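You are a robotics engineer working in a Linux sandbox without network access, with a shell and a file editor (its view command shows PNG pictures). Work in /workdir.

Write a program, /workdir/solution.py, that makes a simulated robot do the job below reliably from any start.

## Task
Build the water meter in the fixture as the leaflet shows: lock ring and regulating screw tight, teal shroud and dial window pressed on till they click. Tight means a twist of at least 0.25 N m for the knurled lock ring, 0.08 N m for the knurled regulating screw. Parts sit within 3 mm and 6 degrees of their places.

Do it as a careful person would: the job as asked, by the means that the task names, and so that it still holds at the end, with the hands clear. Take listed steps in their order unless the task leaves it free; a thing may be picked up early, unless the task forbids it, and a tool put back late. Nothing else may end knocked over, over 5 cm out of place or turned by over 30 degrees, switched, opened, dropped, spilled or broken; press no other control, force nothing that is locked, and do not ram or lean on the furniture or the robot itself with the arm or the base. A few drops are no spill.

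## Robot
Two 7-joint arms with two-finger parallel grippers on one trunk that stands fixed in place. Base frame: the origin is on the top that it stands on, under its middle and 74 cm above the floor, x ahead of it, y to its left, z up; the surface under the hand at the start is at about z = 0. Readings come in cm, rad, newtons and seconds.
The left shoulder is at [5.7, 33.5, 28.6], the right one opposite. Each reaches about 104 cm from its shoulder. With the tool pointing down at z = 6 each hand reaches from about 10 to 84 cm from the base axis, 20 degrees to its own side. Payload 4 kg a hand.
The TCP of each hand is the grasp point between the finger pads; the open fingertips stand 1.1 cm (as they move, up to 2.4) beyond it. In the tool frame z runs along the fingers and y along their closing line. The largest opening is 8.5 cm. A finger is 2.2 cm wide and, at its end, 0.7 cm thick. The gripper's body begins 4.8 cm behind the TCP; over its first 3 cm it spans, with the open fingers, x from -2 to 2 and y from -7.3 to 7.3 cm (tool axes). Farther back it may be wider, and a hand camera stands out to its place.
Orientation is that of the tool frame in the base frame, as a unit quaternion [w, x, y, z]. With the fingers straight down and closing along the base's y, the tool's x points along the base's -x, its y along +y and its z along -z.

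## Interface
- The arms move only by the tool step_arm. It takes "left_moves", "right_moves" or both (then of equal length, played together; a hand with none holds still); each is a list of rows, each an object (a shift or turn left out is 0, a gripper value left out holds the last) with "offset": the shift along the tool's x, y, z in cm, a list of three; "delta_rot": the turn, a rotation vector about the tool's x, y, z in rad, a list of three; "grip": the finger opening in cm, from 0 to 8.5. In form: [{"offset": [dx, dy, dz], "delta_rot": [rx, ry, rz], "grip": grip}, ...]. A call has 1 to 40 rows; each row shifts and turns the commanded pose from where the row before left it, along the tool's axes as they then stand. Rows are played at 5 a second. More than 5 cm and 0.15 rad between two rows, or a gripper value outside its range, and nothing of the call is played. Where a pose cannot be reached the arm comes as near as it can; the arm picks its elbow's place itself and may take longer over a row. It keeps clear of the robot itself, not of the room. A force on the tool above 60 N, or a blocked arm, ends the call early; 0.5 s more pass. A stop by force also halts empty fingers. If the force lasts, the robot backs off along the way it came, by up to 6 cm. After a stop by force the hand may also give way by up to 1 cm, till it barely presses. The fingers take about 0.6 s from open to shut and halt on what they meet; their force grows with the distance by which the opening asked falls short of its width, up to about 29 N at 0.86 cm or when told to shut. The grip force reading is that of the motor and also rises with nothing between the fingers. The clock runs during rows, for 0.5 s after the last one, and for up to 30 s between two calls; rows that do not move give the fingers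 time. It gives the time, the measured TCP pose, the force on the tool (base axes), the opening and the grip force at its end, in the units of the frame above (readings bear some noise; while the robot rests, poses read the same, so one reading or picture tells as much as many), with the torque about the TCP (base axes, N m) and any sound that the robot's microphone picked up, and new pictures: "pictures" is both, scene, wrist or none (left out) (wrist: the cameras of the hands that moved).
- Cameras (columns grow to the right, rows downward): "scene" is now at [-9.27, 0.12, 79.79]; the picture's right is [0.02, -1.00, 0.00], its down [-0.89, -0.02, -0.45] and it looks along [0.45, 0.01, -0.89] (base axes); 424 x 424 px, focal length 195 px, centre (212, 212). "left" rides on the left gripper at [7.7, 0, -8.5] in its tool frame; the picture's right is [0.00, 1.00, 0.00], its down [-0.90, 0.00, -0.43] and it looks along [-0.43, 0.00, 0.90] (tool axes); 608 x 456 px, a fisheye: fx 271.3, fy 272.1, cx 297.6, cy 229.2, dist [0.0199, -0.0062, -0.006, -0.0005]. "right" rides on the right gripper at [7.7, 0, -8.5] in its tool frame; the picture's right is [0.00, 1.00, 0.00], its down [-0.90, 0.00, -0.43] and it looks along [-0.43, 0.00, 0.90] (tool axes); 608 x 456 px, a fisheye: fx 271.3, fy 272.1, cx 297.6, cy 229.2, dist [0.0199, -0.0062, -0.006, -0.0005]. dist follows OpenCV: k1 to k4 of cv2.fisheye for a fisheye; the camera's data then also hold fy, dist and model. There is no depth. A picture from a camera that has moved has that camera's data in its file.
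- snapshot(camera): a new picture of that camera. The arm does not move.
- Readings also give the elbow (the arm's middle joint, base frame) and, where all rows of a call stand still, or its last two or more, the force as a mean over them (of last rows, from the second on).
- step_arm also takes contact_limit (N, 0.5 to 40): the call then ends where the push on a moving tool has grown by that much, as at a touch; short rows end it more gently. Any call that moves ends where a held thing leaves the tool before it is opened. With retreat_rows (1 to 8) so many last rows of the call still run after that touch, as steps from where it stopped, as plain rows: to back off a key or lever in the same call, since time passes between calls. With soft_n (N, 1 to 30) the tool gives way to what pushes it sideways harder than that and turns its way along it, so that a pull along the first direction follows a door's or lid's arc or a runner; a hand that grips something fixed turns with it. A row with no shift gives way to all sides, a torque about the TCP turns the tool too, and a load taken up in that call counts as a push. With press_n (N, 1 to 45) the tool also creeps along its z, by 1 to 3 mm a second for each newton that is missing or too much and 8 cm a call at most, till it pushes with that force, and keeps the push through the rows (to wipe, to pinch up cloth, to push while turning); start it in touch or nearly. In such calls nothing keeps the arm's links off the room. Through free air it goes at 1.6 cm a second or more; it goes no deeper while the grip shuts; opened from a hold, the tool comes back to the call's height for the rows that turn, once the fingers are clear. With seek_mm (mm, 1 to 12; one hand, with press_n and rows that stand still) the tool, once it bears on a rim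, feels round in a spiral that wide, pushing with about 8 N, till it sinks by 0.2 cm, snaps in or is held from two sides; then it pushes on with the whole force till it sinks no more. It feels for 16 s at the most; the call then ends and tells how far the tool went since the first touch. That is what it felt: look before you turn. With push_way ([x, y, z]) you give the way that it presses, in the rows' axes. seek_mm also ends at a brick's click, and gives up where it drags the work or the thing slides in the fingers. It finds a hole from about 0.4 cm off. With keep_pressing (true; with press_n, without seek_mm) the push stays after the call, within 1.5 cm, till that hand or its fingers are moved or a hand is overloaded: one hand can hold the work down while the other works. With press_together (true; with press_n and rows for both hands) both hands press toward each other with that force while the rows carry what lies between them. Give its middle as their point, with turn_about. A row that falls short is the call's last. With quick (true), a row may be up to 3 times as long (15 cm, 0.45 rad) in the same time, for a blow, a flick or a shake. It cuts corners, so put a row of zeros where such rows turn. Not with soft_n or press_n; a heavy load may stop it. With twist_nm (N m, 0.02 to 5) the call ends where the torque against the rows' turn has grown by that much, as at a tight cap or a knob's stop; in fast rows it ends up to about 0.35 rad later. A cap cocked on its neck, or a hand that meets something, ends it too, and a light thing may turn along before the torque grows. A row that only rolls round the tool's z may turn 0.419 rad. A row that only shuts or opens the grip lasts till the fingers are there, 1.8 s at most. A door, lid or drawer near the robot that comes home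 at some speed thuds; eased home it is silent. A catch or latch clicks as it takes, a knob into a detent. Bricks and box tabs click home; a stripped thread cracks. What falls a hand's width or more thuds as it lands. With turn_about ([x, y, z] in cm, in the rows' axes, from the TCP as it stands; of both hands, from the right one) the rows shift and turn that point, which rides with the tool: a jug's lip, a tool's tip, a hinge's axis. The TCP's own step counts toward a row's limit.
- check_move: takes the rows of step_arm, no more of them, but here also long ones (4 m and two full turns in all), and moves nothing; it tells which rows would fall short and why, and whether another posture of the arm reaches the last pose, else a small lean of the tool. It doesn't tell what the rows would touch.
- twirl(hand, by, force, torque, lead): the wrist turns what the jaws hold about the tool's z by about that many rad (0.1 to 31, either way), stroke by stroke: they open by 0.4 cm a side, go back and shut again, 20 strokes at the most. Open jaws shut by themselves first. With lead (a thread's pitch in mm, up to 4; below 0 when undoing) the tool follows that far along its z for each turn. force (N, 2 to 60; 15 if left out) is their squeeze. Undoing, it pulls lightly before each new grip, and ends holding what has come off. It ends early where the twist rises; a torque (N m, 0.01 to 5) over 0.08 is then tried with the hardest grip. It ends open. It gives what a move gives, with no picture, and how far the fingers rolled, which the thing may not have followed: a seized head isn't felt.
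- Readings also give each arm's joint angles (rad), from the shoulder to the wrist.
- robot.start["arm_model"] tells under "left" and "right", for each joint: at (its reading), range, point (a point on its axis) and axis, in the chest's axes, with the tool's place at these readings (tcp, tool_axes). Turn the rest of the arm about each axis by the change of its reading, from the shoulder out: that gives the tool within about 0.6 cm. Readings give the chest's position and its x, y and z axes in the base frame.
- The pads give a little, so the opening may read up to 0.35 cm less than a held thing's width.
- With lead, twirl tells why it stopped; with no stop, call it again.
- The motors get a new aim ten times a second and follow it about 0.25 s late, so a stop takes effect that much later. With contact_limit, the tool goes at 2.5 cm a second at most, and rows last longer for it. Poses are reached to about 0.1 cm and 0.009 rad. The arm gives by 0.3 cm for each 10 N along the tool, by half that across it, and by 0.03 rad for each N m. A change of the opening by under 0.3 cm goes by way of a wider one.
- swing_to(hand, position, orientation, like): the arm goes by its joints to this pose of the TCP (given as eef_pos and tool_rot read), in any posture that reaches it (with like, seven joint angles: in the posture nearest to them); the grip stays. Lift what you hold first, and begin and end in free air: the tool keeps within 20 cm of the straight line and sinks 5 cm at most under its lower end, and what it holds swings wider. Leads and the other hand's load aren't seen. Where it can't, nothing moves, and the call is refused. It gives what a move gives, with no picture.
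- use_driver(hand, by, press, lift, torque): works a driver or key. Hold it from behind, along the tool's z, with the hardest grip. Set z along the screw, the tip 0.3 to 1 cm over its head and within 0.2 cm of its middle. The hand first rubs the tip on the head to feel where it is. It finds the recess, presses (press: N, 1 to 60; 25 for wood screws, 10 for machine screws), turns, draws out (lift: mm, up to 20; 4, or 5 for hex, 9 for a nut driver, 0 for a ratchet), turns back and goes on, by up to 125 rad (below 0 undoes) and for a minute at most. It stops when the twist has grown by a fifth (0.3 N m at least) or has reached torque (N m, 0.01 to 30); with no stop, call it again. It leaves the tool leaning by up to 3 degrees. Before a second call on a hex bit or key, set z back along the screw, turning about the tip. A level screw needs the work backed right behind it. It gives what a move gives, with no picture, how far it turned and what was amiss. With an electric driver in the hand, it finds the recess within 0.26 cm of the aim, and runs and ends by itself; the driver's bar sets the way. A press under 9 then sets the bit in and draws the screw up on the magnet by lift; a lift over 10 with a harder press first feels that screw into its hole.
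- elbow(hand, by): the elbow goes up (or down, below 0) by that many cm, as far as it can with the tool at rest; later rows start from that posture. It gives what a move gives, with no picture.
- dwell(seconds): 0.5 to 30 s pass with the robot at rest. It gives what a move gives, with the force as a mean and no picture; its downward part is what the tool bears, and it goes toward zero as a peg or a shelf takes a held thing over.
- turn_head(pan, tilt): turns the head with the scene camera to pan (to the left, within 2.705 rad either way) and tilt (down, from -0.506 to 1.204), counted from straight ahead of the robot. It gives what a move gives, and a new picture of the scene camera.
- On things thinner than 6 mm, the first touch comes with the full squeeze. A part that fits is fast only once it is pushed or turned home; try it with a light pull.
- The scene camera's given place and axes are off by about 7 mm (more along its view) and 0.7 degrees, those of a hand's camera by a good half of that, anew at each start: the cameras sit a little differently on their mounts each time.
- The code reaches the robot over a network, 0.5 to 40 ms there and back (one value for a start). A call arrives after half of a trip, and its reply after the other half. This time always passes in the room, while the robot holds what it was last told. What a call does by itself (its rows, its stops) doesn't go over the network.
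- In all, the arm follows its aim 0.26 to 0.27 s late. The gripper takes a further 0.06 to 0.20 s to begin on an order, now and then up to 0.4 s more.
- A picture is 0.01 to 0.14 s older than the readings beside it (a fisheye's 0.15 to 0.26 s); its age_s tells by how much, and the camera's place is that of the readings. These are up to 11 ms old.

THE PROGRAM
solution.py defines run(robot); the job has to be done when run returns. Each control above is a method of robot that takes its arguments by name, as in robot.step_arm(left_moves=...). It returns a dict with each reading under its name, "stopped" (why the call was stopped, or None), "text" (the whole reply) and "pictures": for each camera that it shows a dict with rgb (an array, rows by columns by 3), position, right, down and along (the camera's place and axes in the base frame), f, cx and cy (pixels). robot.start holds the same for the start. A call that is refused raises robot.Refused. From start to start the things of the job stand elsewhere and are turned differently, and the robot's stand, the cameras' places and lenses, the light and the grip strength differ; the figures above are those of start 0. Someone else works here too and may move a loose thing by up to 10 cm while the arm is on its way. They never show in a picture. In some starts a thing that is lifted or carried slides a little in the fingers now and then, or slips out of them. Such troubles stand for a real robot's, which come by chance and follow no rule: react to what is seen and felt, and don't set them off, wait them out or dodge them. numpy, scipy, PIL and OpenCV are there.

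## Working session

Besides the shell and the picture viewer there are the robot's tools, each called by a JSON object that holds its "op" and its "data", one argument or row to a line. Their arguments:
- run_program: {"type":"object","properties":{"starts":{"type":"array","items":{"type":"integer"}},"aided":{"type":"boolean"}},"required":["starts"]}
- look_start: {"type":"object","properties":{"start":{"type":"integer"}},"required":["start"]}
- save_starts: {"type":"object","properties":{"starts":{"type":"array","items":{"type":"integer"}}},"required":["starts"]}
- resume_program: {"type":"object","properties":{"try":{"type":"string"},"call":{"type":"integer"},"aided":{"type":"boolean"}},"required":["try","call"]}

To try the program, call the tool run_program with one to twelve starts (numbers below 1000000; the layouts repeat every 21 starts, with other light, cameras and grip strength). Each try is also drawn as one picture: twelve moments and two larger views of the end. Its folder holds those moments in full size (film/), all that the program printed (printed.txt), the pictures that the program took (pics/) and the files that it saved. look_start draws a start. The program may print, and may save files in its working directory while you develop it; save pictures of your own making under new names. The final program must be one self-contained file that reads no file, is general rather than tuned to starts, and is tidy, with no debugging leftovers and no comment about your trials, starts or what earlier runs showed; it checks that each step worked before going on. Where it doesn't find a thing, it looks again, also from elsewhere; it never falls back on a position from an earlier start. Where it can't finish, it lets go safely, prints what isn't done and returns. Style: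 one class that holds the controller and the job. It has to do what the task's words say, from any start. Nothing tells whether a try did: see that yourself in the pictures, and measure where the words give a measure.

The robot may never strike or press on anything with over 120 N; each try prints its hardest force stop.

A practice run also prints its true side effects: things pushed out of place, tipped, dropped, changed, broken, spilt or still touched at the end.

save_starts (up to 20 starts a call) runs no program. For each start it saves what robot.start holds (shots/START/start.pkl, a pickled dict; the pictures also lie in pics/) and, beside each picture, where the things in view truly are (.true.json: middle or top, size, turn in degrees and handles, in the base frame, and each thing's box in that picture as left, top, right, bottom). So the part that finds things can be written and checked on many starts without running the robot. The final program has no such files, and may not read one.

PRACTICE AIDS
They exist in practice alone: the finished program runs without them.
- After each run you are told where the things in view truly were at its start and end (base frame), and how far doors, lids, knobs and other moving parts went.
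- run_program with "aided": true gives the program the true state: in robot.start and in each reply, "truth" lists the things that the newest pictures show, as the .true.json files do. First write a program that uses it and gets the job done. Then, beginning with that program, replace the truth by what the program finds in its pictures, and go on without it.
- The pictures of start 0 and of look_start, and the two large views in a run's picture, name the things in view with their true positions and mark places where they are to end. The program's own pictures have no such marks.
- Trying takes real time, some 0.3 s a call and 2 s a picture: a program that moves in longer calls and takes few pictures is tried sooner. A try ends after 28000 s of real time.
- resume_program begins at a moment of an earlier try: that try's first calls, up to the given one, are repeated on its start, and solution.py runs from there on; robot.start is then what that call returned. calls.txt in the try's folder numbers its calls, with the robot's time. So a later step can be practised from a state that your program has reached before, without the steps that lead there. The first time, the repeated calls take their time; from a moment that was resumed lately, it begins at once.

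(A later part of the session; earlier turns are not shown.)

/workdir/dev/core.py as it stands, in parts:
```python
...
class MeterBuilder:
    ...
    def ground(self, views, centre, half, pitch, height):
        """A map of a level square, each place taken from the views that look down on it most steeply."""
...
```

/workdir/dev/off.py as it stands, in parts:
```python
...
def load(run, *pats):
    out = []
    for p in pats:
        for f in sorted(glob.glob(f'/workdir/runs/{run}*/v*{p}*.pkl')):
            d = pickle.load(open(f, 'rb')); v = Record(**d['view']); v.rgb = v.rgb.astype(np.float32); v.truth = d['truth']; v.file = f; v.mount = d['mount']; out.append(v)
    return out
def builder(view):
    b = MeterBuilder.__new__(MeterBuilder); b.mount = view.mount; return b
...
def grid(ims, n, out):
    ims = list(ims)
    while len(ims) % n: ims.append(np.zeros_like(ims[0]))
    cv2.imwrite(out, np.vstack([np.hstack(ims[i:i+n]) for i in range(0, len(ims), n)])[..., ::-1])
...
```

```bash
cd /workdir; for f in dbg.py d1.py t9.py off.py st2.py show.sh; do echo "#### $f"; cat dev/$f; done
```

```text
#### dbg.py


import pickle, glob
np.set_printoptions(precision=2, suppress=True, linewidth=220)
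KEY = dict(body='meter body', strainer='strainer', chamber='measuring chamber', impeller='impeller', cover='chamber cover', seal='seal ring', plate='sealing plate', shield='shield ring', lock='lock ring', register='register', shroud='shroud', window='window', screw='screw', leaflet='leaflet')
import builtins
def print(*a, **k):
    with open('log.txt', 'a') as f: builtins.print(*a, file=f, **k)
class Proxy:
    def __init__(self, robot): self._r = robot; self.calls = 0; self.truth = {}; self.start = robot.start; self.Refused = robot.Refused; self.absorb(robot.start)
    def absorb(self, r):
        for t in r.get('truth') or []:
            for k, v in KEY.items():
                if v in t['name']: self.truth[k] = t
    def __getattr__(self, name):
        f = getattr(self._r, name)
        def call(**k):
            self.calls += 1; r = f(**k); self.absorb(r)
            extra = [l for l in r['text'].split('\n') if l and 'joints allow' not in l and not l.startswith(('time', 'left_', 'right_', 'chest', 'head', 'stopped', 'every row', 'stops so far', 'hardest'))]
            if extra and name != 'snapshot': print('   >>', self.calls, name, extra)
            return r
        return call
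class Dbg(MeterBuilder):
    count = 0
    def __init__(self, robot):
        super().__init__(Proxy(robot))
    @property
    def truth(self): return self.robot.truth
    def log(self, *words):
        print(f"[{self.now['time']:.0f} #{self.robot.calls}]", *[(round(float(w), 3) if isinstance(w, float) else w[:70] if isinstance(w, str) and w.startswith('stopped') else w) for w in words])
    tag = ''
    def look(self, camera, tag=''):
        v = super().look(camera); self.count += 1; tag = tag or self.tag
        d = dict(vars(v)); d['rgb'] = d['rgb'].astype(np.uint8)
        pickle.dump(dict(view=d, mount=self.mount, truth=dict(self.truth), tag=tag, fixture=self.fixture, leaflet=self.leaflet, loose=dict(self.loose)), open(f'v{self.count:03d}_{tag}.pkl', 'wb'))
        return v
    def checkpoint(self, tag):
        d = {k: v for k, v in vars(self).items() if k not in ('robot', 'now')}
        pickle.dump((d, self.robot.calls, self.robot.truth, {k: v for k, v in self.robot.start.items() if k != 'pictures'}), open(f'state_{tag}.pkl', 'wb'))
        print('CHECKPOINT', tag, self.robot.calls)
    def restore(self, run, tag):
        d, self.robot.calls, self.robot.truth, self.robot.start = pickle.load(open(glob.glob(f'/workdir/runs/{run}*/state_{tag}.pkl')[0], 'rb'))
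        vars(self).update(d)
#### d1.py
def run(robot):
    b = Dbg(robot); b.tag = 'scene'; b.find_bench()
    t = b.truth['leaflet']; A = spin(np.radians(t['yaw']) * UP); L0 = np.array([*t['centre'][:2], 0]) - 9.65 * A[:, 1]
    print('LEAFLET err', ((b.leaflet[0] - L0) @ A)[:2], np.degrees(wrap(yaw_of(b.leaflet[1]) - yaw_of(A))))
    b.tag = 'cal'
    for h in ('right', 'left'): b.measure_fixture(h)
    b.tag = 'survey'; b.survey()
    for k in PARTS:
        t = b.truth[k]
        b.loose[k] = (np.array([*t['centre'][:2], t['centre'][2] - 0.15 if k == 'seal' else 0.9 if k == 'screw' else 0.]), spin(np.radians(t['yaw']) * UP))
    for name in PARTS:
        pose = b.loose[name]
        G = b.grasps(name, pose); print(name, pose[0], [(round(float(c), 2), h, round(np.degrees(wrap(y))), round(np.degrees(l))) for c, h, y, l in G[:3]])
        if not G: continue
        _, hand, yaw, lean = G[0]
        b.take_over(hand); p, R = b.grasp_pose(name, pose, yaw, lean)
        try:
            b.travel(hand, (p + HOVER * UP, R))
            b.look(hand, name + '_above'); b.in_reach(hand, [(p, R)])
            b.raise_elbow(hand); print('   joints', b.now[hand + '_elbow'], b.now[hand + '_joint angles'], b.posture(hand, (p + HOVER * UP, R)))
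            if name == 'seal':
                for c, h, y, l in G:
                    if h == hand and abs(wrap(y - yaw)) > 1.3:
                        p, R = b.grasp_pose(name, pose, y, l); b.travel(hand, (p + HOVER * UP, R)); b.look(hand, 'seal_side'); break
        except Trouble as e:
            print('TROUBLE', e, b.now[hand + '_joint angles'], b.now['text'][-300:])
#### t9.py
class T(Dbg):
    def setup(self):
        b = self
        b.fixture = (np.array([27.5, 5, 0.]), spin(-np.pi / 2 * UP))
        t = b.truth['leaflet']; A = spin(np.radians(t['yaw']) * UP)
        b.leaflet = (np.array([*t['centre'][:2], 0]) - 9.65 * A[:, 1], A)
        b.fix = {}
    def refresh(self, names):
        for k in names:
            t = self.truth[k]
            self.loose[k] = (np.array([*t['centre'][:2], t['foot_top_z'][0] if k in ('seal', 'screw') else 0.]), spin(np.radians(t['yaw']) * UP))
    def cal(self, hand):
        b = self; b.take_over(hand); views = []
        F = b.fixture; d = F[0] - b.shoulder(hand); az = np.arctan2(d[1], d[0]); sd = 1 if hand == 'right' else -1
        for roll, lean, z in [(-50, 0, 15), (0, -20, 8), (0, 0, 8), (-60, 15, 9), (-120, 0, 8)]:
            b.travel(hand, (F[0] + z * UP, pointing_down(az + sd * np.radians(roll), np.radians(lean))), below=1)
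            views.append(b.look(hand, 'cal'))
        b.fix[hand], share = b.calibrate(hand, views, F)
        print(hand, b.fix[hand][0], share)
    def pick(self, name, force=0):
        b = self; part = PARTS[name]; pose = b.loose[name]
        G = b.grasps(name, pose); print(name, [(round(float(c), 2), h, round(np.degrees(wrap(y))), round(np.degrees(l))) for c, h, y, l in G[:4]])
        if name == 'seal': G = [g for g in G if abs(np.cos(g[2])) < 0.2] if False else [g for g in G if abs(np.sin(g[2])) > 0.95]
        _, hand, yaw, lean = G[0]
        b.take_over(hand); b.active = hand
        p, R = b.grasp_pose(name, pose, yaw, lean)
        b.grip(hand, 8.5)
        b.travel(hand, (p + HOVER * UP, R))
        pose, share = b.fit_round([b.look(hand, name + '_above')], name, pose, (.5, .5, 0, 0, 0, 0))
        print(name, 'fit', pose[0], share, b.truth[name]['centre'])
        p, R = b.grasp_pose(name, pose, yaw, lean)
        b.grip(hand, part.width + 1.2)
        b.go(hand, (p + 0.6 * UP, R), stride=1.5)
        b.move(hand, (p, R), stride=0.3, contact_limit=5)
        b.trim(hand, (p, R), within=0.05)
        b.grip(hand, part.width - force if force else 0)
        pose, share = b.fit_round([b.look(hand, name + '_grip')], name, pose, (.5, .5, 0, 0, 0, 0))
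        p, A = b.pose(hand); off = A.T @ (pose[0] - p)
        print(name, 'width', b.width(hand), b.now[hand + '_grasp_force'], 'in hand', off, share)
        del b.loose[name]
        b.go(hand, (p + 1.5 * UP, R), stride=0.5)
        return hand, yaw, lean, off, A.T @ pose[1]
    def bring(self, name, held, yaw2, spot=0.0):
        b = self; part = PARTS[name]; hand, yaw, lean, off, rel = held
        R2 = pointing_down(yaw2, lean); goal = b.fixture[0] + b.fixture[1][:, 0] * spot
        def at(z): return (goal + z * UP - R2 @ off, R2)
        b.travel(hand, at(max(b.tower, 4.6) + 2.5), below=off[2], stride=3)
        v = b.look(hand, name + '_hover')
        p, A = b.pose(hand)
        q, share = b.fit_round([v], name, (p + A @ off, A @ rel), (.5, .5, .3, .1, .1, 0))
        print(name, 'in hand now', A.T @ (q[0] - p), np.degrees(tilt_of(q[1])), share, 'w', b.width(hand))
        return at
    def lower(self, name, held, at, entry, z):
        b = self; hand, off = held[0], held[3]
        b.go(hand, at(entry + 1.5), stride=2)
        for k, nudge in enumerate([(0, 0), (0, 0), (.08, 0), (-.08, 0), (0, .08), (0, -.08)]):
            def an(z): return at(z)[0] + (*nudge, 0), at(z)[1]
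            b.move(hand, an(entry + 0.3), stride=0.4, contact_limit=6)
            b.trim(hand, an(entry + 0.3), within=0.05, tries=3)
            b.move(hand, an(z - 0.6), stride=0.1, contact_limit=3)
            p, A = b.pose(hand); print(name, 'part at', p + A @ off - b.fixture[0], 'tips', p[2] - tip_reach(b.width(hand)), b.now[hand + '_force'])
            if (p + A @ off)[2] < entry - 0.2: break
        b.look(hand, name + '_down')
    def leave(self, name, hand):
        b = self; p, R = b.aim[hand]
        b.move(hand, (p + 0.06 * UP, R))
        b.grip(hand, b.width(hand) + 0.5)
        b.go(hand, (p + 3 * UP, R), stride=1)
        b.grip(hand, 8.5)
        b.go(hand, (p * [1, 1, 0] + (b.tower + 6) * UP - 4 * R[:, 0] * [1, 1, 0], R))
        b.look(hand, name + '_done')
        print(name, 'TRUTH', b.truth[name]['centre'], b.truth[name]['foot_top_z'], b.truth[name]['tilt'], b.truth[name]['yaw'])
        b.checkpoint(name)
#### off.py
import sys, pickle, glob, numpy as np, cv2
sys.path.insert(0, '/workdir/dev')
from core import *
np.set_printoptions(precision=3, suppress=True, linewidth=200)
def load(run, *pats):
    out = []
    for p in pats:
        for f in sorted(glob.glob(f'/workdir/runs/{run}*/v*{p}*.pkl')):
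            d = pickle.load(open(f, 'rb')); v = Record(**d['view']); v.rgb = v.rgb.astype(np.float32); v.truth = d['truth']; v.file = f; v.mount = d['mount']; out.append(v)
    return out
def builder(view):
    b = MeterBuilder.__new__(MeterBuilder); b.mount = view.mount; return b
def rectify(b, v, origin, A, w, h, res):
    u, w_ = np.meshgrid((np.arange(int(w*res))+.5)/res - w/2, (np.arange(int(h*res))+.5)/res - h/2)
    P = origin + u[..., None]*A[:, 0] - w_[..., None]*A[:, 1]
    uv = b.project(v, P).astype(np.float32)
    return np.clip(cv2.remap(v.rgb, uv[..., 0], uv[..., 1], cv2.INTER_CUBIC), 0, 255).astype(np.uint8)
def grid(ims, n, out):
    ims = list(ims)
    while len(ims) % n: ims.append(np.zeros_like(ims[0]))
    cv2.imwrite(out, np.vstack([np.hstack(ims[i:i+n]) for i in range(0, len(ims), n)])[..., ::-1])
def zoom(b, v, centre, half, size=480, points=None):
    c = b.project(v, centre); k = size / 2 / half
    M = np.array([[k, 0, size / 2 - k * c[0]], [0, k, size / 2 - k * c[1]]])
    im = np.clip(cv2.warpAffine(v.rgb, M, (size, size), flags=cv2.INTER_CUBIC), 0, 255).astype(np.uint8)
    if points is not None:
        for q in b.project(v, points): cv2.circle(im, tuple(np.round((M @ [*q, 1]) * 4).astype(int)), 5, (255, 0, 255), -1, cv2.LINE_AA, 2)
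    cv2.putText(im, v.file.split('/')[-1][:-4], (5, 20), 0, .6, (255, 255, 0), 2)
    return im
#### st2.py
import sys, os, time; sys.path.insert(0,'/workdir/dev')
from off import *
runs = sorted(os.path.basename(r) for r in glob.glob('/workdir/runs/02[45]_*'))
names = sys.argv[2:] or list(PARTS); mode = sys.argv[1]
res = {k: [] for k in names}
for run in runs:
    sv = load(run, 'survey'); b = builder(sv[-1]); F = pickle.load(open(sv[-1].file, 'rb'))['fixture']
    for k in names:
        part = PARTS[k]; z = max(part.rings, key=lambda r: r[1])[3] + RESTS.get(k, 0)
        vs = sv if mode == 'survey' else load(run, k + '_above')
        if not vs: continue
        T = vs[-1].truth; t = T[k]
        g = b.ground(vs, F[0], 48, 0.15, z) if mode == 'survey' else b.ground(vs, t['centre'], 16, 0.125, z)
        s = b.round_score(g, k)
        r = np.linalg.norm(g.points[..., :2] - t['centre'][:2], axis=2)
        i = np.unravel_index((s * (r < 1.5)).argmax(), s.shape); j = np.unravel_index((s * (r > 2.5)).argmax(), s.shape)
        near = min(T, key=lambda n: np.linalg.norm(np.array(T[n]['centre'][:2]) - g.points[j][:2])); dn = np.linalg.norm(np.array(T[near]['centre'][:2]) - g.points[j][:2])
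        res[k].append((s[i], r[i], s[j], near if dn < 3 else str(np.round(((g.points[j] - F[0]) @ F[1])[:2]).astype(int))))
for k, a in res.items():
    print(f'{k:9s} true', np.sort([x[0] for x in a])[[0, 1, len(a) // 2, -1]].round(2), 'err', max(x[1] for x in a).round(2), 'false', [(round(float(x[2]), 2), x[3]) for x in sorted(a, key=lambda x: -x[2])[:4]], 'worst ratio', round(max(x[2] / x[0] for x in a), 2))
#### show.sh
# usage: show.sh run-prefix [width] [grep pattern]
for R in /workdir/runs/$1*; do echo "=== $(basename $R)"; grep -v "None$" $R/log.txt | grep -E "${3:-.}" | cut -c1-${2:-200}; done
```

```bash
cd /workdir; for f in r1.py r2.py r3.py r4.py r5.py r6.py r7.py; do echo "#### $f"; cat dev/$f; done; ls runs; cat layouts.txt | head -30
```

```text
#### r1.py
def run(robot):
    b = T(robot); b.setup(); b.refresh(PARTS)
    for h in ('left', 'right'): b.cal(h)
    b.fixture = ((b.fix['left'][0] + b.fix['right'][0]) / 2 * (1, 1, 0), b.fix['left'][1]); b.checkpoint('cal')
    h = b.pick('body')
    at = b.bring('body', h, rotvec(b.fixture[1])[2] + h[1] - np.radians(-113))
    b.lower('body', h, at, 3.2, 1.0); b.tower = 4.6; b.leave('body', h[0])
    for name, entry in (('strainer', 3.3), ('chamber', 3.3), ('impeller', 3.3), ('cover', 4.4), ('seal', 4.9), ('plate', 4.7), ('shield', 5.0)):
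        h = b.pick(name, 0.4 if name == 'seal' else 0)
        at = b.bring(name, h, -0.5 if h[0] == 'left' else 0.5)
        b.lower(name, h, at, entry, PARTS[name].seat); b.leave(name, h[0])
#### r2.py
def run(robot):
    b = T(robot); b.restore('013', 'shield'); b.tower = 5.0
    name = 'lock'
    h = b.pick(name); hand = h[0]
    at = b.bring(name, h, -0.5 if h[0] == 'left' else 0.5)
    b.lower(name, h, at, 5.0, 4.0)
    b.checkpoint('lockdown')
    for i in range(3):
        b.now = b.robot.twirl(hand=hand, by=12.0, force=20, torque=0.35, lead=1.5)
        b.aim[hand] = b.pose(hand)
        b.log('twirl', b.now['stopped'], b.pose(hand)[0], b.width(hand), b.now[hand + '_wrist_torque'], b.now[hand + '_force'])
        print(b.now['text'])
        b.look(hand, 'twirl'); print(b.truth['lock'])
        if 'twist' in b.now['text']: break
    b.tower = 6.2
    b.leave(name, hand)
#### r3.py
def torque_test(b, hand, name, n, step):
    b.grip(hand, 0)
    for i in range(n):
        b.play(hand, [{'delta_rot': [0, 0, step]}, {}, {}])
        b.robot.snapshot(camera=hand)
        print('  roll', round((i + 1) * step, 3), b.now[hand + '_wrist_torque'], b.now[hand + '_force'], b.truth[name]['yaw'], b.truth['body']['yaw'], rotvec(b.pose(hand)[1] @ pointing_down(0).T))
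    b.aim[hand] = b.pose(hand)
def run(robot):
    b = T(robot); b.restore('014', 'lock'); b.tower = 6.1
    b.fixture = (np.array([27.5, 4.9, 0]), b.fixture[1])
    b.travel('right', (np.array([27.5, 4.9, 11]), pointing_down(0.5)))
    for name, entry, seat, top in (('register', 6.1, 5.0, 8.3), ('shroud', 8.0, 5.0, 8.9), ('window', 8.9, 8.0, 9.8)):
        h = b.pick(name); hand = h[0]
        at = b.bring(name, h, -0.5 if h[0] == 'left' else 0.5)
        b.lower(name, h, at, max(entry, b.tower) + 0.3, seat)
        b.checkpoint(name + 'down')
        if name != 'register':
            for f in (5, 10, 15, 20, 25, 30):
                b.play(hand, [{}] * 5, press_n=f)
                p, A = b.pose(hand); b.robot.snapshot(camera=hand)
                b.log('press', f, p + A @ h[3], b.now[hand + '_force'], b.truth[name]['foot_top_z'], b.truth[name]['tilt'])
                if 'click' in b.now['text']: break
            b.aim[hand] = b.pose(hand)
        b.tower = top
        b.leave(name, hand)
#### r4.py
def st(b, hand, h, name, tag):
    p, A = b.pose(hand); t = b.now['text']; r = b.robot.dwell(seconds=0.5)
    b.log(tag, p + A @ h[3], b.now[hand + '_force'], r[hand + '_force'], r.get(hand + '_mean force'))
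def run(robot):
    b = T(robot); b.restore('015', 'register')
    for name, entry, seat, top in (('shroud', 8.4, 6.1, 8.9), ('window', 9.0, 8.6, 9.9)):
        h = b.pick(name); hand = h[0]
        at = b.bring(name, h, -0.5 if h[0] == 'left' else 0.5)
        b.move(hand, at(entry + 0.4), stride=0.5, contact_limit=5); b.trim(hand, at(entry + 0.4))
        b.move(hand, at(seat + 0.6), stride=0.15, contact_limit=4)
        b.checkpoint(name + 'near')
        for i in range(14):
            b.play(hand, [{'offset': [0, 0, 0.08]}]); st(b, hand, h, name, 'down')
            if b.now[hand + '_force'][2] > 14: break
        b.look(hand, name + '_down'); print(b.truth[name])
        for i in range(16):
            b.play(hand, [{'offset': [0, 0, -0.08]}]); st(b, hand, h, name, 'up')
            if 'pop' in b.now['text'] or b.now[hand + '_force'][2] < -14: break
        for i in range(16):
            b.play(hand, [{'offset': [0, 0, 0.08]}]); st(b, hand, h, name, 'down')
            if b.now[hand + '_force'][2] > 12: break
        while b.now[hand + '_force'][2] > 2:
            b.play(hand, [{'offset': [0, 0, -0.08]}]); st(b, hand, h, name, 'relieve')
        b.aim[hand] = b.pose(hand)
        b.tower = top
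        b.leave(name, hand)
#### r5.py
PARTS['boss'] = Record(rings=[(0.48, 0.85, 3.6, 4.33)], radius=0.85)
def press_top(b, hand, top):
    c = np.array([27.47, 4.87, 0]); R = pointing_down(0.5)
    b.grip(hand, 4.6); z = top + tip_reach(4.6)
    b.travel(hand, (c + (z + 2) * UP, R)); b.go(hand, (c + (z + 0.4) * UP, R)); b.trim(hand, (c + (z + 0.4) * UP, R))
    b.move(hand, (c + (z - 0.7) * UP, R), stride=0.08, contact_limit=10)
    b.log('pressed', b.pose(hand)[0][2] - tip_reach(b.width(hand)), b.now[hand + '_force'], list(b.now))
    b.go(hand, (c + (z + 3) * UP, R), stride=0.5)
def run(robot):
    b = T(robot); b.restore('016', 'window'); name = 'screw'
    press_top(b, 'right', 9.8); press_top(b, 'right', 9.8)
    h = b.pick(name); hand, off = h[0], h[3]
    R2 = pointing_down(np.pi / 2) if 0 else pointing_down(-np.pi / 2)
    print([b.strain(hand, (np.array([27.5, 11, 8]), pointing_down(y))) for y in np.radians([-130, -90, -50, 50, 90, 130])])
    spot = np.array([27.5, 11.0, 0]); yaw = np.pi / 2; R2 = pointing_down(yaw)
    def at(z): return (spot + z * UP - R2 @ off, R2)
    b.travel(hand, at(12), below=off[2]); b.go(hand, at(7), stride=1.5)
    v = b.look(hand, 'screw_hover')
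    q, s = b.fit_round([v], 'boss', (spot, np.eye(3)), (.3, .3, 0, 0, 0, 0), reaches=(6, 4, 2.5, 1.5)); print('boss', q[0], s); spot = q[0]
    b.lower(name, h, at, 4.45, 3.8)
    b.checkpoint('screwdown')
    for i in range(22):
        p = b.aim[hand][0]; z = b.pose(hand)[0][2]
        b.grip(hand, 2.4); b.go(hand, (p, pointing_down(yaw + 0.6))); b.trim(hand, (p, pointing_down(yaw + 0.6)), within=0.05, tries=2); b.grip(hand, 0)
        b.play(hand, [{'delta_rot': [0, 0, 0.1], 'offset': [0, 0, 0.002]}] * 12, twist_nm=0.12)
        r = b.now; b.aim[hand] = (p - 0.024 * UP, b.pose(hand)[1] if r['stopped'] else pointing_down(yaw - 0.6))
        b.robot.snapshot(camera='scene' if i % 2 else hand)
        b.log('stroke', i, b.pose(hand)[0], r[hand + '_force'], r[hand + '_wrist_torque'], r['stopped'], b.truth['screw'])
        if r['stopped']: break
    b.look(hand, 'screw_tight'); b.checkpoint('screwtight')
#### r6.py
PARTS['boss'] = Record(rings=[(0.48, 0.85, 3.6, 4.3)], radius=0.85)
def run(robot):
    b = T(robot); b.restore('016', 'window'); name = 'screw'
    for k in range(3):
        h = b.pick(name); hand, off = h[0], h[3]
        spot = np.array([27.5, 11.0, 0]); yaw = -np.pi / 2; R2 = pointing_down(yaw)
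        def at(z): return (spot + z * UP - R2 @ off, R2)
        try:
            b.travel(hand, at(12), below=off[2]); b.go(hand, at(6), stride=1.5); break
        except RuntimeError as e:
            b.look(hand, 'lost'); print('LOST', b.truth['screw']); b.refresh(['screw'])
    v = b.look(hand, 'screw_hover')
    q, s = b.fit_round([v], 'boss', (spot, np.eye(3)), (.3, .3, 0, 0, 0, 0), reaches=(6, 4, 2.5, 1.5)); print('boss', q[0], s); spot = q[0]
    b.lower(name, h, at, 4.45, 3.8)
    b.checkpoint('screwdown')
    b.grip(hand, 2.4); b.go(hand, (b.aim[hand][0], pointing_down(yaw + 0.6)))
    for i in range(40):
        t = b.now['time']; y0 = rotvec(b.pose(hand)[1] @ pointing_down(0).T)[2]
        b.now = b.robot.twirl(hand=hand, by=1.2, force=25, torque=0.13, lead=1.0); r = b.now; b.aim[hand] = b.pose(hand)
        if i % 4 == 0 or r['stopped']: b.robot.snapshot(camera=hand)
        b.log('twirl', r['time'] - t, y0, rotvec(b.pose(hand)[1] @ pointing_down(0).T)[2], b.pose(hand)[0], b.width(hand), r['stopped'], b.truth['screw']['yaw'], b.truth['screw']['foot_top_z'])
        b.go(hand, (b.aim[hand][0], pointing_down(yaw + 0.6)))
        if r['stopped']: break
    b.checkpoint('tight')
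    b.grip(hand, 0)
    for i in range(16):
        b.play(hand, [{'delta_rot': [0, 0, 0.015]}]); r = b.robot.dwell(seconds=1.0)
        b.robot.snapshot(camera=hand)
        print('  roll', i, b.now[hand + '_wrist_torque'], r[hand + '_wrist_torque'], r[hand + '_force'], b.truth['screw']['yaw'], b.truth['body']['yaw'], rotvec(b.pose(hand)[1] @ pointing_down(0).T)[2].round(3))
    print(r['text'])
#### r7.py
def run(robot):
    b = T(robot); b.restore('013', 'cal'); b.log = lambda *a: None; b.tower = 0
    for name in ('screw', 'shroud', 'lock', 'register', 'window', 'impeller', 'strainer', 'cover'):
        home = b.loose[name][0].copy(); legs = 0
        while legs < 10:
            h = b.pick(name); hand, off = h[0], h[3]; R = b.aim[hand][1]; lost = False
            s = 1 if hand == 'left' else -1
            while legs < 10:
                legs += 1
                goal = (np.array([45, -3., 12]) if legs % 2 else np.array([36, s * 40., 10])) if name not in ('impeller', 'strainer', 'cover') else (np.array([40, 8., 12]) if legs % 2 else np.array([32, 45., 10]))
                st = b.move(hand, (goal, R), stride=3)
                p, A = b.pose(hand); w = b.width(hand); b.look(hand, name); t = b.truth[name]
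                print(' ', name, legs, f"t={b.now['time']:.0f}", 'rel', A.T @ (np.array(t['centre']) - p), 'tilt', t['tilt'], 'w', w, t['centre'] if st else '', t['foot_top_z'] if st else '', p if st else '', (st or '')[:60])
                if st: lost = True; break
            if lost:
                b.grip(hand, 8.5); b.refresh([name])
                if t['tilt'] > 5: del b.loose[name]; break
            else:
                b.go(hand, (home * [1, 1, 0] + 10 * UP - R @ off * [1, 1, 0], R)); b.move(hand, (home + 0.1 * UP - R @ off, R), stride=0.5, contact_limit=5)
                b.grip(hand, PARTS[name].width + 1); b.move(hand, (b.aim[hand][0] + 8 * UP, R)); b.loose[name] = (home, np.eye(3))
003_start0
004_start0
005_start19
006_start0
007_start0
008_start0
009_start0
010_start0
011_start0
012_start0
013_start0
014_start0
015_start0
016_start0
017_start0
018_start0
019_start0
020_start0
021_start0
022_start19
022_start5
023_start19
024_start26
024_start34
024_start40
025_start23
025_start24
025_start28
025_start30
025_start31
025_start33
025_start37
025_start39
== 0 [47.51, 26.36, 34.8] [48.56, -24.44, 30.32] [0.0, -0.01, 28.57] [0.017, 1.1] [0.0, 0.0, 1.0, 0.001] [0.001, 0.0, 1.0, 0.0]
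    brass meter body [22.0, 31.8, 1.8] [17.0, 6.1, 3.6] -113.0 [0.0, 3.6]
    blue strainer ring [35.0, 18.9, 0.9] [4.4, 4.4, 1.8] -53.0 [0.0, 1.8]
    black measuring chamber [34.9, 26.6, 0.9] [3.8, 3.8, 1.8] -83.0 [0.0, 1.8]
    white impeller [35.3, 34.0, 1.4] [3.0, 2.7, 2.8] -101.0 [0.0, 2.8]
    orange chamber cover [42.7, 17.8, 0.7] [3.8, 3.8, 1.4] -93.0 [0.0, 1.5]
    red seal ring [41.9, 33.7, 1.0] [5.2, 5.2, 0.3] -99.0 [0.8, 1.1]
    brass sealing plate [19.2, -11.2, 0.7] [5.2, 5.2, 1.3] -78.0 [0.0, 1.3]
    steel shield ring [22.2, -22.2, 0.5] [4.1, 4.1, 1.0] -79.0 [0.0, 1.0]
    dial register [37.7, -4.0, 1.6] [5.1, 5.1, 3.2] -96.0 [0.0, 3.2]
    knurled lock ring [33.4, -31.2, 1.1] [6.0, 6.0, 2.1] -78.0 [0.0, 2.1]
    teal shroud [30.9, -12.1, 1.4] [6.0, 6.0, 2.8] -93.0 [0.0, 2.8]
    white dial window [49.2, -12.0, 0.7] [5.8, 5.8, 1.3] -64.0 [0.0, 1.3]
    knurled regulating screw [42.0, -24.0, 1.8] [1.7, 1.7, 1.7] -90.0 [0.9, 2.6]
    leaflet [57.7, 18.2, 13.3] [42.0, 19.3, 26.5] -91.0 [0.0, 26.5]
== 1 [49.08, 23.36, 30.84] [43.04, -16.2, 29.01] [0.0, -0.01, 28.58] [0.093, 1.201] [0.0, -0.001, 1.0, 0.0] [0.0, 0.0, 1.0, 0.0]
    brass meter body [19.3, 30.9, 1.8] [17.0, 6.1, 3.6] -68.0 [0.0, 3.6]
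    blue strainer ring [36.6, 19.6, 0.9] [4.4, 4.4, 1.8] -113.0 [0.0, 1.8]
    black measuring chamber [30.0, 26.1, 0.9] [3.8, 3.8, 1.8] -100.0 [0.0, 1.8]
    white impeller [35.9, 28.3, 1.4] [3.0, 2.7, 2.8] -100.0 [0.0, 2.8]
    orange chamber cover [43.5, 24.1, 0.7] [3.8, 3.8, 1.4] -66.0 [0.0, 1.5]
    red seal ring [42.5, 34.5, 1.0] [5.2, 5.2, 0.3] -111.0 [0.8, 1.1]
    brass sealing plate [25.2, -11.9, 0.7] [5.2, 5.2, 1.3] -68.0 [0.0, 1.3]
    steel shield ring [16.4, -20.5, 0.5] [4.1, 4.1, 1.0] -81.0 [0.0, 1.0]
    dial register [37.2, -4.1, 1.6] [5.1, 5.1, 3.2] -116.0 [0.0, 3.2]
    knurled lock ring [30.4, -32.3, 1.1] [6.0, 6.0, 2.1] -57.0 [0.0, 2.1]
    teal shroud [25.1, -21.0, 1.4] [6.0, 6.0, 2.8] -81.0 [0.0, 2.8]
    white dial window [43.1, -16.5, 0.7] [5.8, 5.8, 1.3] -90.0 [0.0, 1.3]
    knurled regulating screw [42.0, -24.0, 1.8] [1.7, 1.7, 1.7] -90.0 [0.9, 2.6]
    leaflet [58.5, -3.3, 13.3] [42.0, 19.3, 26.5] -93.0 [0.0, 26.5]
```

View /workdir/start0/pics/000_scene.png

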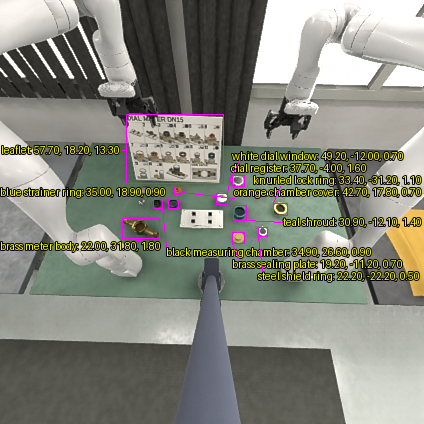

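```bash
cd /workdir; ls runs/025_start24 | head -60; cat dev/mosaic.py; ls pics | head; ls shots | head -30; ls runs/013_start0 | head -80 | tr '\n' ' '
```

```text
calls.txt
film
film.png
log.txt
pics
printed.txt
solution.py
v001_scene.pkl
v002_cal.pkl
v003_cal.pkl
v004_cal.pkl
v005_cal.pkl
v006_cal.pkl
v007_cal.pkl
v008_cal.pkl
v009_cal.pkl
v010_cal.pkl
v011_cal.pkl
v012_survey.pkl
v013_survey.pkl
v014_survey.pkl
v015_survey.pkl
v016_survey.pkl
v017_survey.pkl
v018_body_above.pkl
v019_strainer_above.pkl
v020_chamber_above.pkl
v021_impeller_above.pkl
v022_cover_above.pkl
v023_seal_above.pkl
v024_seal_side.pkl
v025_plate_above.pkl
v026_shield_above.pkl
v027_lock_above.pkl
v028_register_above.pkl
v029_shroud_above.pkl
v030_window_above.pkl
v031_screw_above.pkl
import sys, pickle, glob, numpy as np, cv2
# usage: mosaic.py out run pattern1 pattern2 ... ; crops around the tool axis
out, run = sys.argv[1], sys.argv[2]
fs = []
for p in sys.argv[3:]:
    fs += sorted(glob.glob(f'/workdir/runs/{run}*/v*{p}*.pkl'))
ims = []
for f in fs:
    d = pickle.load(open(f, 'rb')); im = d['view']['rgb'].copy()
    if im.shape[1] == 608: im = cv2.resize(im[130:370, 160:440], None, fx=2, fy=2, interpolation=cv2.INTER_CUBIC)
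    else: im = cv2.resize(im, (560, 480))
    cv2.putText(im, f.split('/')[-1][:-4], (5, 20), 0, .6, (255, 255, 0), 2); ims.append(im)
n = 3 if len(ims) > 4 else 2
while len(ims) % n: ims.append(np.zeros_like(ims[0]))
cv2.imwrite(out, np.vstack([np.hstack(ims[i:i+n]) for i in range(0, len(ims), n)])[..., ::-1])
a.png
all_scene.png
b.png
c.png
leaf_14.5.png
leaf_22.png
leaf_7.png
0
1
10
11
12
13
14
15
16
17
18
19
2
20
3
4
5
6
7
8
9
calls.txt film film.png pics printed.txt solution.py state_body.pkl state_cal.pkl state_chamber.pkl state_cover.pkl state_impeller.pkl state_plate.pkl state_seal.pkl state_shield.pkl state_strainer.pkl v001_cal.pkl v002_cal.pkl v003_cal.pkl v004_cal.pkl v005_cal.pkl v006_cal.pkl v007_cal.pkl v008_cal.pkl v009_cal.pkl v010_cal.pkl v011_body_above.pkl v012_body_grip.pkl v013_body_hover.pkl v014_body_down.pkl v015_body_done.pkl v016_strainer_above.pkl v017_strainer_grip.pkl v018_strainer_hover.pkl v019_strainer_down.pkl v020_strainer_done.pkl v021_chamber_above.pkl v022_chamber_grip.pkl v023_chamber_hover.pkl v024_chamber_down.pkl v025_chamber_done.pkl v026_impeller_above.pkl v027_impeller_grip.pkl v028_impeller_hover.pkl v029_impeller_down.pkl v030_impeller_done.pkl v031_cover_above.pkl v032_cover_grip.pkl v033_cover_hover.pkl v034_cover_down.pkl v035_cover_done.pkl v036_seal_above.pkl v037_seal_grip.pkl v038_seal_hover.pkl v039_seal_down.pkl v040_seal_done.pkl v041_plate_above.pkl v042_plate_grip.pkl v043_plate_hover.pkl v044_plate_down.pkl v045_plate_done.pkl v046_shield_above.pkl v047_shield_grip.pkl v048_shield_hover.pkl v049_shield_down.pkl v050_shield_done.pkl 
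```

View /workdir/pics/leaf_14.5.png

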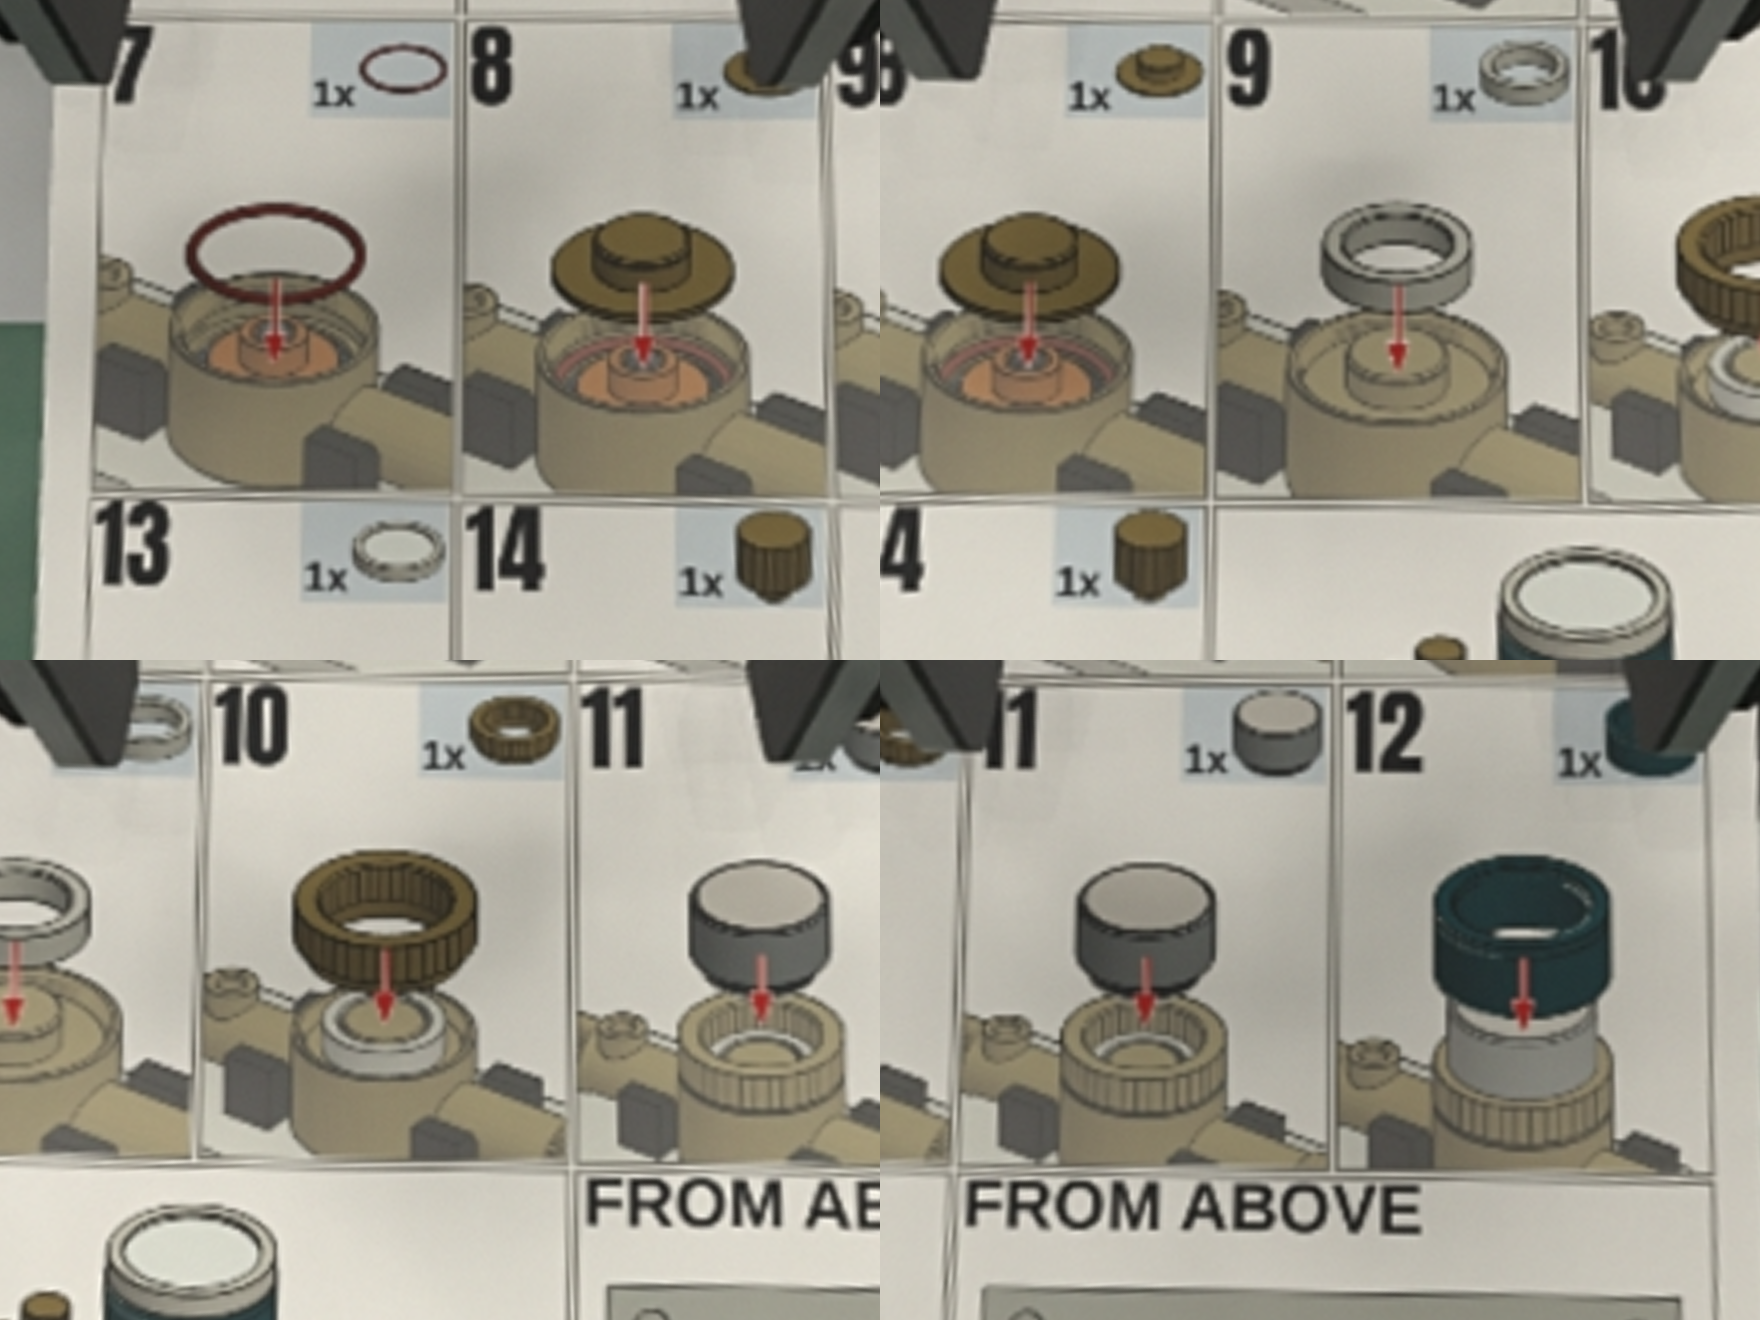

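```bash
cd /workdir; cat > /tmp/m1.py <<'E'
import sys; sys.path.insert(0,'/workdir/dev')
from off import *
ims=[]
for run in ('025_start24','024_start34'):
    sv = load(run, 'survey'); b = builder(sv[-1]); F = pickle.load(open(sv[-1].file, 'rb'))['fixture']
    g = b.ground(sv, F[0], 48, 0.15, 1.5)
    im = np.clip(g.rgb*g.seen[...,None],0,255).astype(np.uint8)[::-1, ::-1]
    ims.append(np.ascontiguousarray(im))
grid(ims,2,'pics/a.png')
E
python /tmp/m1.py
```

```text
(no output)
```

View /workdir/pics/a.png

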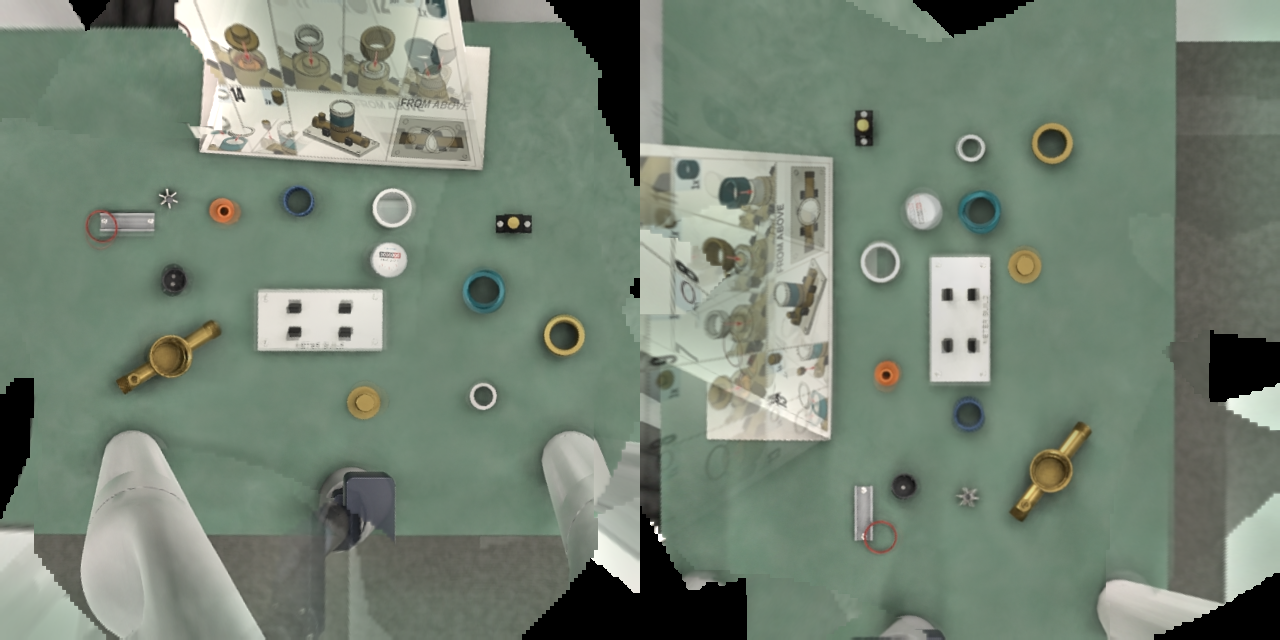

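```bash
cd /workdir; grep -h "heard" -r runs/01[3-9]*/printed.txt runs/02*/printed.txt runs/02*/log.txt | cut -c1-160 | sort | uniq -c | sort -rn | head -12; grep -A16 "^PARTS" runs/013_start0/solution.py | cut -c1-170; grep -v "move\|trim" runs/013_start0/printed.txt | cut -c1-150 | sed -n 8,80p; grep -i "twirl" runs/014_start0/printed.txt | cut -c1-330
```

```text
      1 [789 #633] pressed 9.831 [0.1, 0.4, 0.1] ['stopped', 'text', 'time', 'left_eef_pos', 'left_tool_rot', 'left_force', 'left_wrist_torque', 'left_width', 'left_gra
      1    >> 633 step_arm ['heard: snap']
      1    >> 620 step_arm ['heard: pop']
      1    >> 592 step_arm ['heard: snap']
      1    >> 586 step_arm ['heard: pop']
      1    >> 559 dwell ['heard: snap']
      1    >> 427 step_arm ['heard: snap']
      1    >> 421 step_arm ['heard: pop']
      1    >> 405 step_arm ['heard: snap']
PARTS = {
    "body": Record(rings=[(2.75, 3.03, 0, 3.6)], width=6.05, tip=1.7, seat=1.0),
    "strainer": Record(rings=[(1.98, 2.2, 0, 1.8)], width=4.4, tip=1.45, seat=1.5),
    "chamber": Record(rings=[(1.62, 1.9, 0, 1.8)], width=3.8, tip=1.45, seat=1.5),
    "impeller": Record(rings=[(0, 0.5, 1.9, 2.8)], width=1.0, tip=2.0, seat=1.5),
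    "cover": Record(rings=[(0.65, 1.9, 0, 0.3), (0.65, 1.0, 0.3, 1.45)], width=2.0, tip=0.6, seat=3.1),
    "seal": Record(rings=[(2.3, 2.6, 0.1, 0.2)], width=5.2, tip=-0.1, seat=3.3),
    "plate": Record(rings=[(0, 2.6, 0, 0.3), (0, 1.35, 0.3, 1.3)], width=2.7, tip=0.55, seat=3.6),
    "shield": Record(rings=[(1.46, 2.05, 0, 1.0)], width=4.1, tip=0.55, seat=3.9),
    "lock": Record(rings=[(2.2, 3.0, 0.7, 2.1)], width=6.0, tip=1.0, seat=3.9),
    "register": Record(rings=[(0, 2.53, 0.9, 3.2)], width=5.1, tip=1.8, seat=5.1),
    "shroud": Record(rings=[(2.34, 3.0, 0, 2.8)], width=6.0, tip=1.2, seat=6.0),
    "window": Record(rings=[(2.38, 2.92, 0.3, 1.3)], width=5.8, tip=0.45, seat=8.5),
    "screw": Record(rings=[(0, 0.85, 0.5, 1.7)], width=1.7, tip=0.8, seat=4.0),
}
for part in PARTS.values():
    part.radius, part.raise_by = max(r[1] for r in part.rings), 0.6
PARTS["impeller"].radius = 1.5


def spin(rotvec):
    return Rotation.from_rotvec(rotvec).as_matrix()


def rotvec(matrix):
    return Rotation.from_matrix(matrix).as_rotvec()


def pointing_down(yaw, lean=0.0):
    """The tool's axes, its camera looking toward yaw; lean > 0 swings the fingers that way."""
    return spin(yaw * UP) @ spin([0, -lean, 0]) @ np.diag([-1.0, 1.0, -1.0])


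def tip_reach(width):
left [27.5   5.01 -0.04] 0.9730434782608696
   >> 17 step_arm ["left joints allow a turn about the tool's z of: [1.222, -6.283]"]
   >> 18 step_arm ["right joints allow a turn about the tool's z of: [6.109, -1.745]"]
   >> 21 step_arm ["right joints allow a turn about the tool's z of: [6.283, -0.698]"]
   >> 24 step_arm ["right joints allow a turn about the tool's z of: [6.283, -0.873]"]
   >> 27 step_arm ["right joints allow a turn about the tool's z of: [5.585, -2.269]"]
   >> 30 step_arm ["right joints allow a turn about the tool's z of: [5.061, -2.967]"]
[49 #32] calibrated right [-0.11 -0.12  0.31] [ 0.4   0.22 -0.56] [27.5   5.01  0.04 -1.57  0.19] 0.232
right [27.5   5.01  0.04] 0.9830810329474622
CHECKPOINT cal 32
body [(3.73, 'right', 22, 0), (4.04, 'right', -68, 0), (4.19, 'right', 37, 0), (4.51, 'right', 97, 0)]
   >> 33 step_arm ["right joints allow a turn about the tool's z of: [5.061, -2.967]"]
   >> 34 step_arm ["right joints allow a turn about the tool's z of: [5.411, -1.222]"]
body fit [22.05 31.79  0.  ] 0.5837837837837838 [22.0, 31.8, 1.8]
   >> 37 step_arm ["right joints allow a turn about the tool's z of: [5.411, -1.222]"]
   >> 38 step_arm ["right joints allow a turn about the tool's z of: [5.411, -1.222]"]
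   >> 39 step_arm ["right joints allow a turn about the tool's z of: [5.411, -1.222]"]
   >> 40 step_arm ["right joints allow a turn about the tool's z of: [5.411, -1.222]"]
   >> 41 step_arm ["right joints allow a turn about the tool's z of: [5.411, -1.222]"]
   >> 42 step_arm ["right joints allow a turn about the tool's z of: [5.411, -1.222]"]
body width 6.08 28.6 in hand [0.04 0.01 3.61] 0.4463276836158192
   >> 45 step_arm ["right joints allow a turn about the tool's z of: [5.411, -1.222]"]
   >> 46 step_arm ["right joints allow a turn about the tool's z of: [6.283, -1.222]"]
body in hand now [-0.1   0.06  3.65] 1.1083894443324835 0.5363128491620112 w 6.08
   >> 49 step_arm ["right joints allow a turn about the tool's z of: [6.283, -1.222]"]
   >> 50 step_arm ["right joints allow a turn about the tool's z of: [6.283, -1.222]"]
   >> 51 step_arm ["right joints allow a turn about the tool's z of: [6.283, -1.222]"]
   >> 52 step_arm ["right joints allow a turn about the tool's z of: [6.283, -1.222]"]
   >> 53 step_arm ["right joints allow a turn about the tool's z of: [6.283, -1.222]"]
   >> 54 step_arm ["right joints allow a turn about the tool's z of: [6.283, -1.222]"]
body part at [0.08 0.11 1.46] tips 3.1924 [-0.6, -0.2, -3.2]
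   >> 57 step_arm ["right joints allow a turn about the tool's z of: [6.283, -1.222]"]
   >> 58 step_arm ["right joints allow a turn about the tool's z of: [6.283, -1.222]"]
   >> 59 step_arm ["right joints allow a turn about the tool's z of: [6.283, -1.222]"]
   >> 60 step_arm ["right joints allow a turn about the tool's z of: [6.283, -1.222]"]
   >> 61 step_arm ["right joints allow a turn about the tool's z of: [6.283, -1.047]"]
body TRUTH [27.5, 5.0, 2.8] [1.0, 4.6] 0 -91.0
CHECKPOINT body 63
strainer [(0.31, 'left', 22, 0), (0.34, 'left', 7, 0), (0.37, 'left', 37, 0), (0.39, 'left', -8, 0)]
   >> 64 step_arm ["right joints allow a turn about the tool's z of: [5.76, -1.222]"]
   >> 65 step_arm ["left joints allow a turn about the tool's z of: [1.222, -6.283]"]
   >> 66 step_arm ["left joints allow a turn about the tool's z of: [2.094, -6.283]"]
strainer fit [34.96 18.93  0.  ] 0.96 [35.0, 18.9, 0.9]
   >> 69 step_arm ["left joints allow a turn about the tool's z of: [2.094, -6.283]"]
   >> 70 step_arm ["left joints allow a turn about the tool's z of: [1.92, -6.283]"]
   >> 71 step_arm ["left joints allow a turn about the tool's z of: [1.92, -6.283]"]
   >> 72 step_arm ["left joints allow a turn about the tool's z of: [1.92, -6.283]"]
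   >> 73 step_arm ["left joints allow a turn about the tool's z of: [1.92, -6.283]"]
   >> 74 step_arm ["left joints allow a turn about the tool's z of: [1.92, -6.283]"]
   >> 75 step_arm ["left joints allow a turn about the tool's z of: [1.92, -6.283]"]
   >> 76 step_arm ["left joints allow a turn about the tool's z of: [1.92, -6.283]"]
   >> 77 step_arm ["left joints allow a turn about the tool's z of: [1.92, -6.283]"]
strainer width 4.33 28.9 in hand [-0.02 -0.02  3.67] 0.7536231884057971
   >> 80 step_arm ["left joints allow a turn about the tool's z of: [1.92, -6.283]"]
   >> 81 step_arm ["left joints allow a turn about the tool's z of: [1.571, -6.283]"]
strainer in hand now [-0.13  0.01  3.74] 1.8510376567432107 0.7608695652173914 w 4.33
   >> 84 step_arm ["left joints allow a turn about the tool's z of: [1.571, -6.283]"]
   >> 85 step_arm ["left joints allow a turn about the tool's z of: [1.571, -6.283]"]
   >> 86 step_arm ["left joints allow a turn about the tool's z of: [1.571, -6.283]"]
strainer part at [ 0.02 -0.    3.15] tips 4.6128 [0.6, 0.0, 1.7]
   >> 87 step_arm ["left joints allow a turn about the tool's z of: [1.571, -6.283]"]
   >> 88 step_arm ["left joints allow a turn about the tool's z of: [1.571, -6.283]"]
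strainer part at [-0.03 -0.01  3.15] tips 4.6128 [1.2, -0.8, 0.3]
   >> 89 step_arm ["left joints allow a turn about the tool's z of: [1.571, -6.283]"]
   >> 90 step_arm ["left joints allow a turn about the tool's z of: [1.571, -6.283]"]
strainer part at [0.15 0.02 3.32] tips 4.7828 [-0.4, 0.2, 0.5]
   >> 91 step_arm ["left joints allow a turn about the tool's z of: [1.571, -6.283]"]
   >> 92 step_arm ["left joints allow a turn about the tool's z of: [1.571, -6.283]"]
strainer part at [-0.09 -0.    3.14] tips 4.6028 [0.0, 0.4, 0.1]
   >> 93 step_arm ["left joints allow a turn about the tool's z of: [1.571, -6.283]"]
   >> 94 step_arm ["left joints allow a turn about the tool's z of: [1.571, -6.283]"]
   >> 95 step_arm ["left joints allow a turn about the tool's z of: [1.571, -6.283]"]
   >> 96 step_arm ["left joints allow a turn about the tool's z of: [1.571, -6.283]"]
   >> 342 twirl ['fingers rolled: 12.008', 'strokes: 5']
[462 #342] twirl None [27.52  4.94  7.2 ] 7.58 [0.02, -0.04, -0.03] [0.5, -0.6, 0.9]
   >> 345 twirl ['fingers rolled: 7.016', 'strokes: 5']
[503 #345] twirl the twist at the wrist rose to the torque asked for [27.54  4.9   7.04] 7.43 [0.0, -0.01, 0.04] [0.3, -1.2, -0.1]
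   >> 348 twirl ['fingers rolled: 0.017', 'strokes: 2']
[516 #348] twirl the twist at the wrist rose to the torque asked for [27.47  4.91  7.03] 7.41 [-0.01, 0.0, 0.01] [-0.3, 0.1, 0.6]
```

```bash
cd /workdir; python dev/mosaic.py pics/a.png 013 strainer_done chamber_done impeller_grip impeller_done cover_grip seal_done
```

```text
(no output)
```

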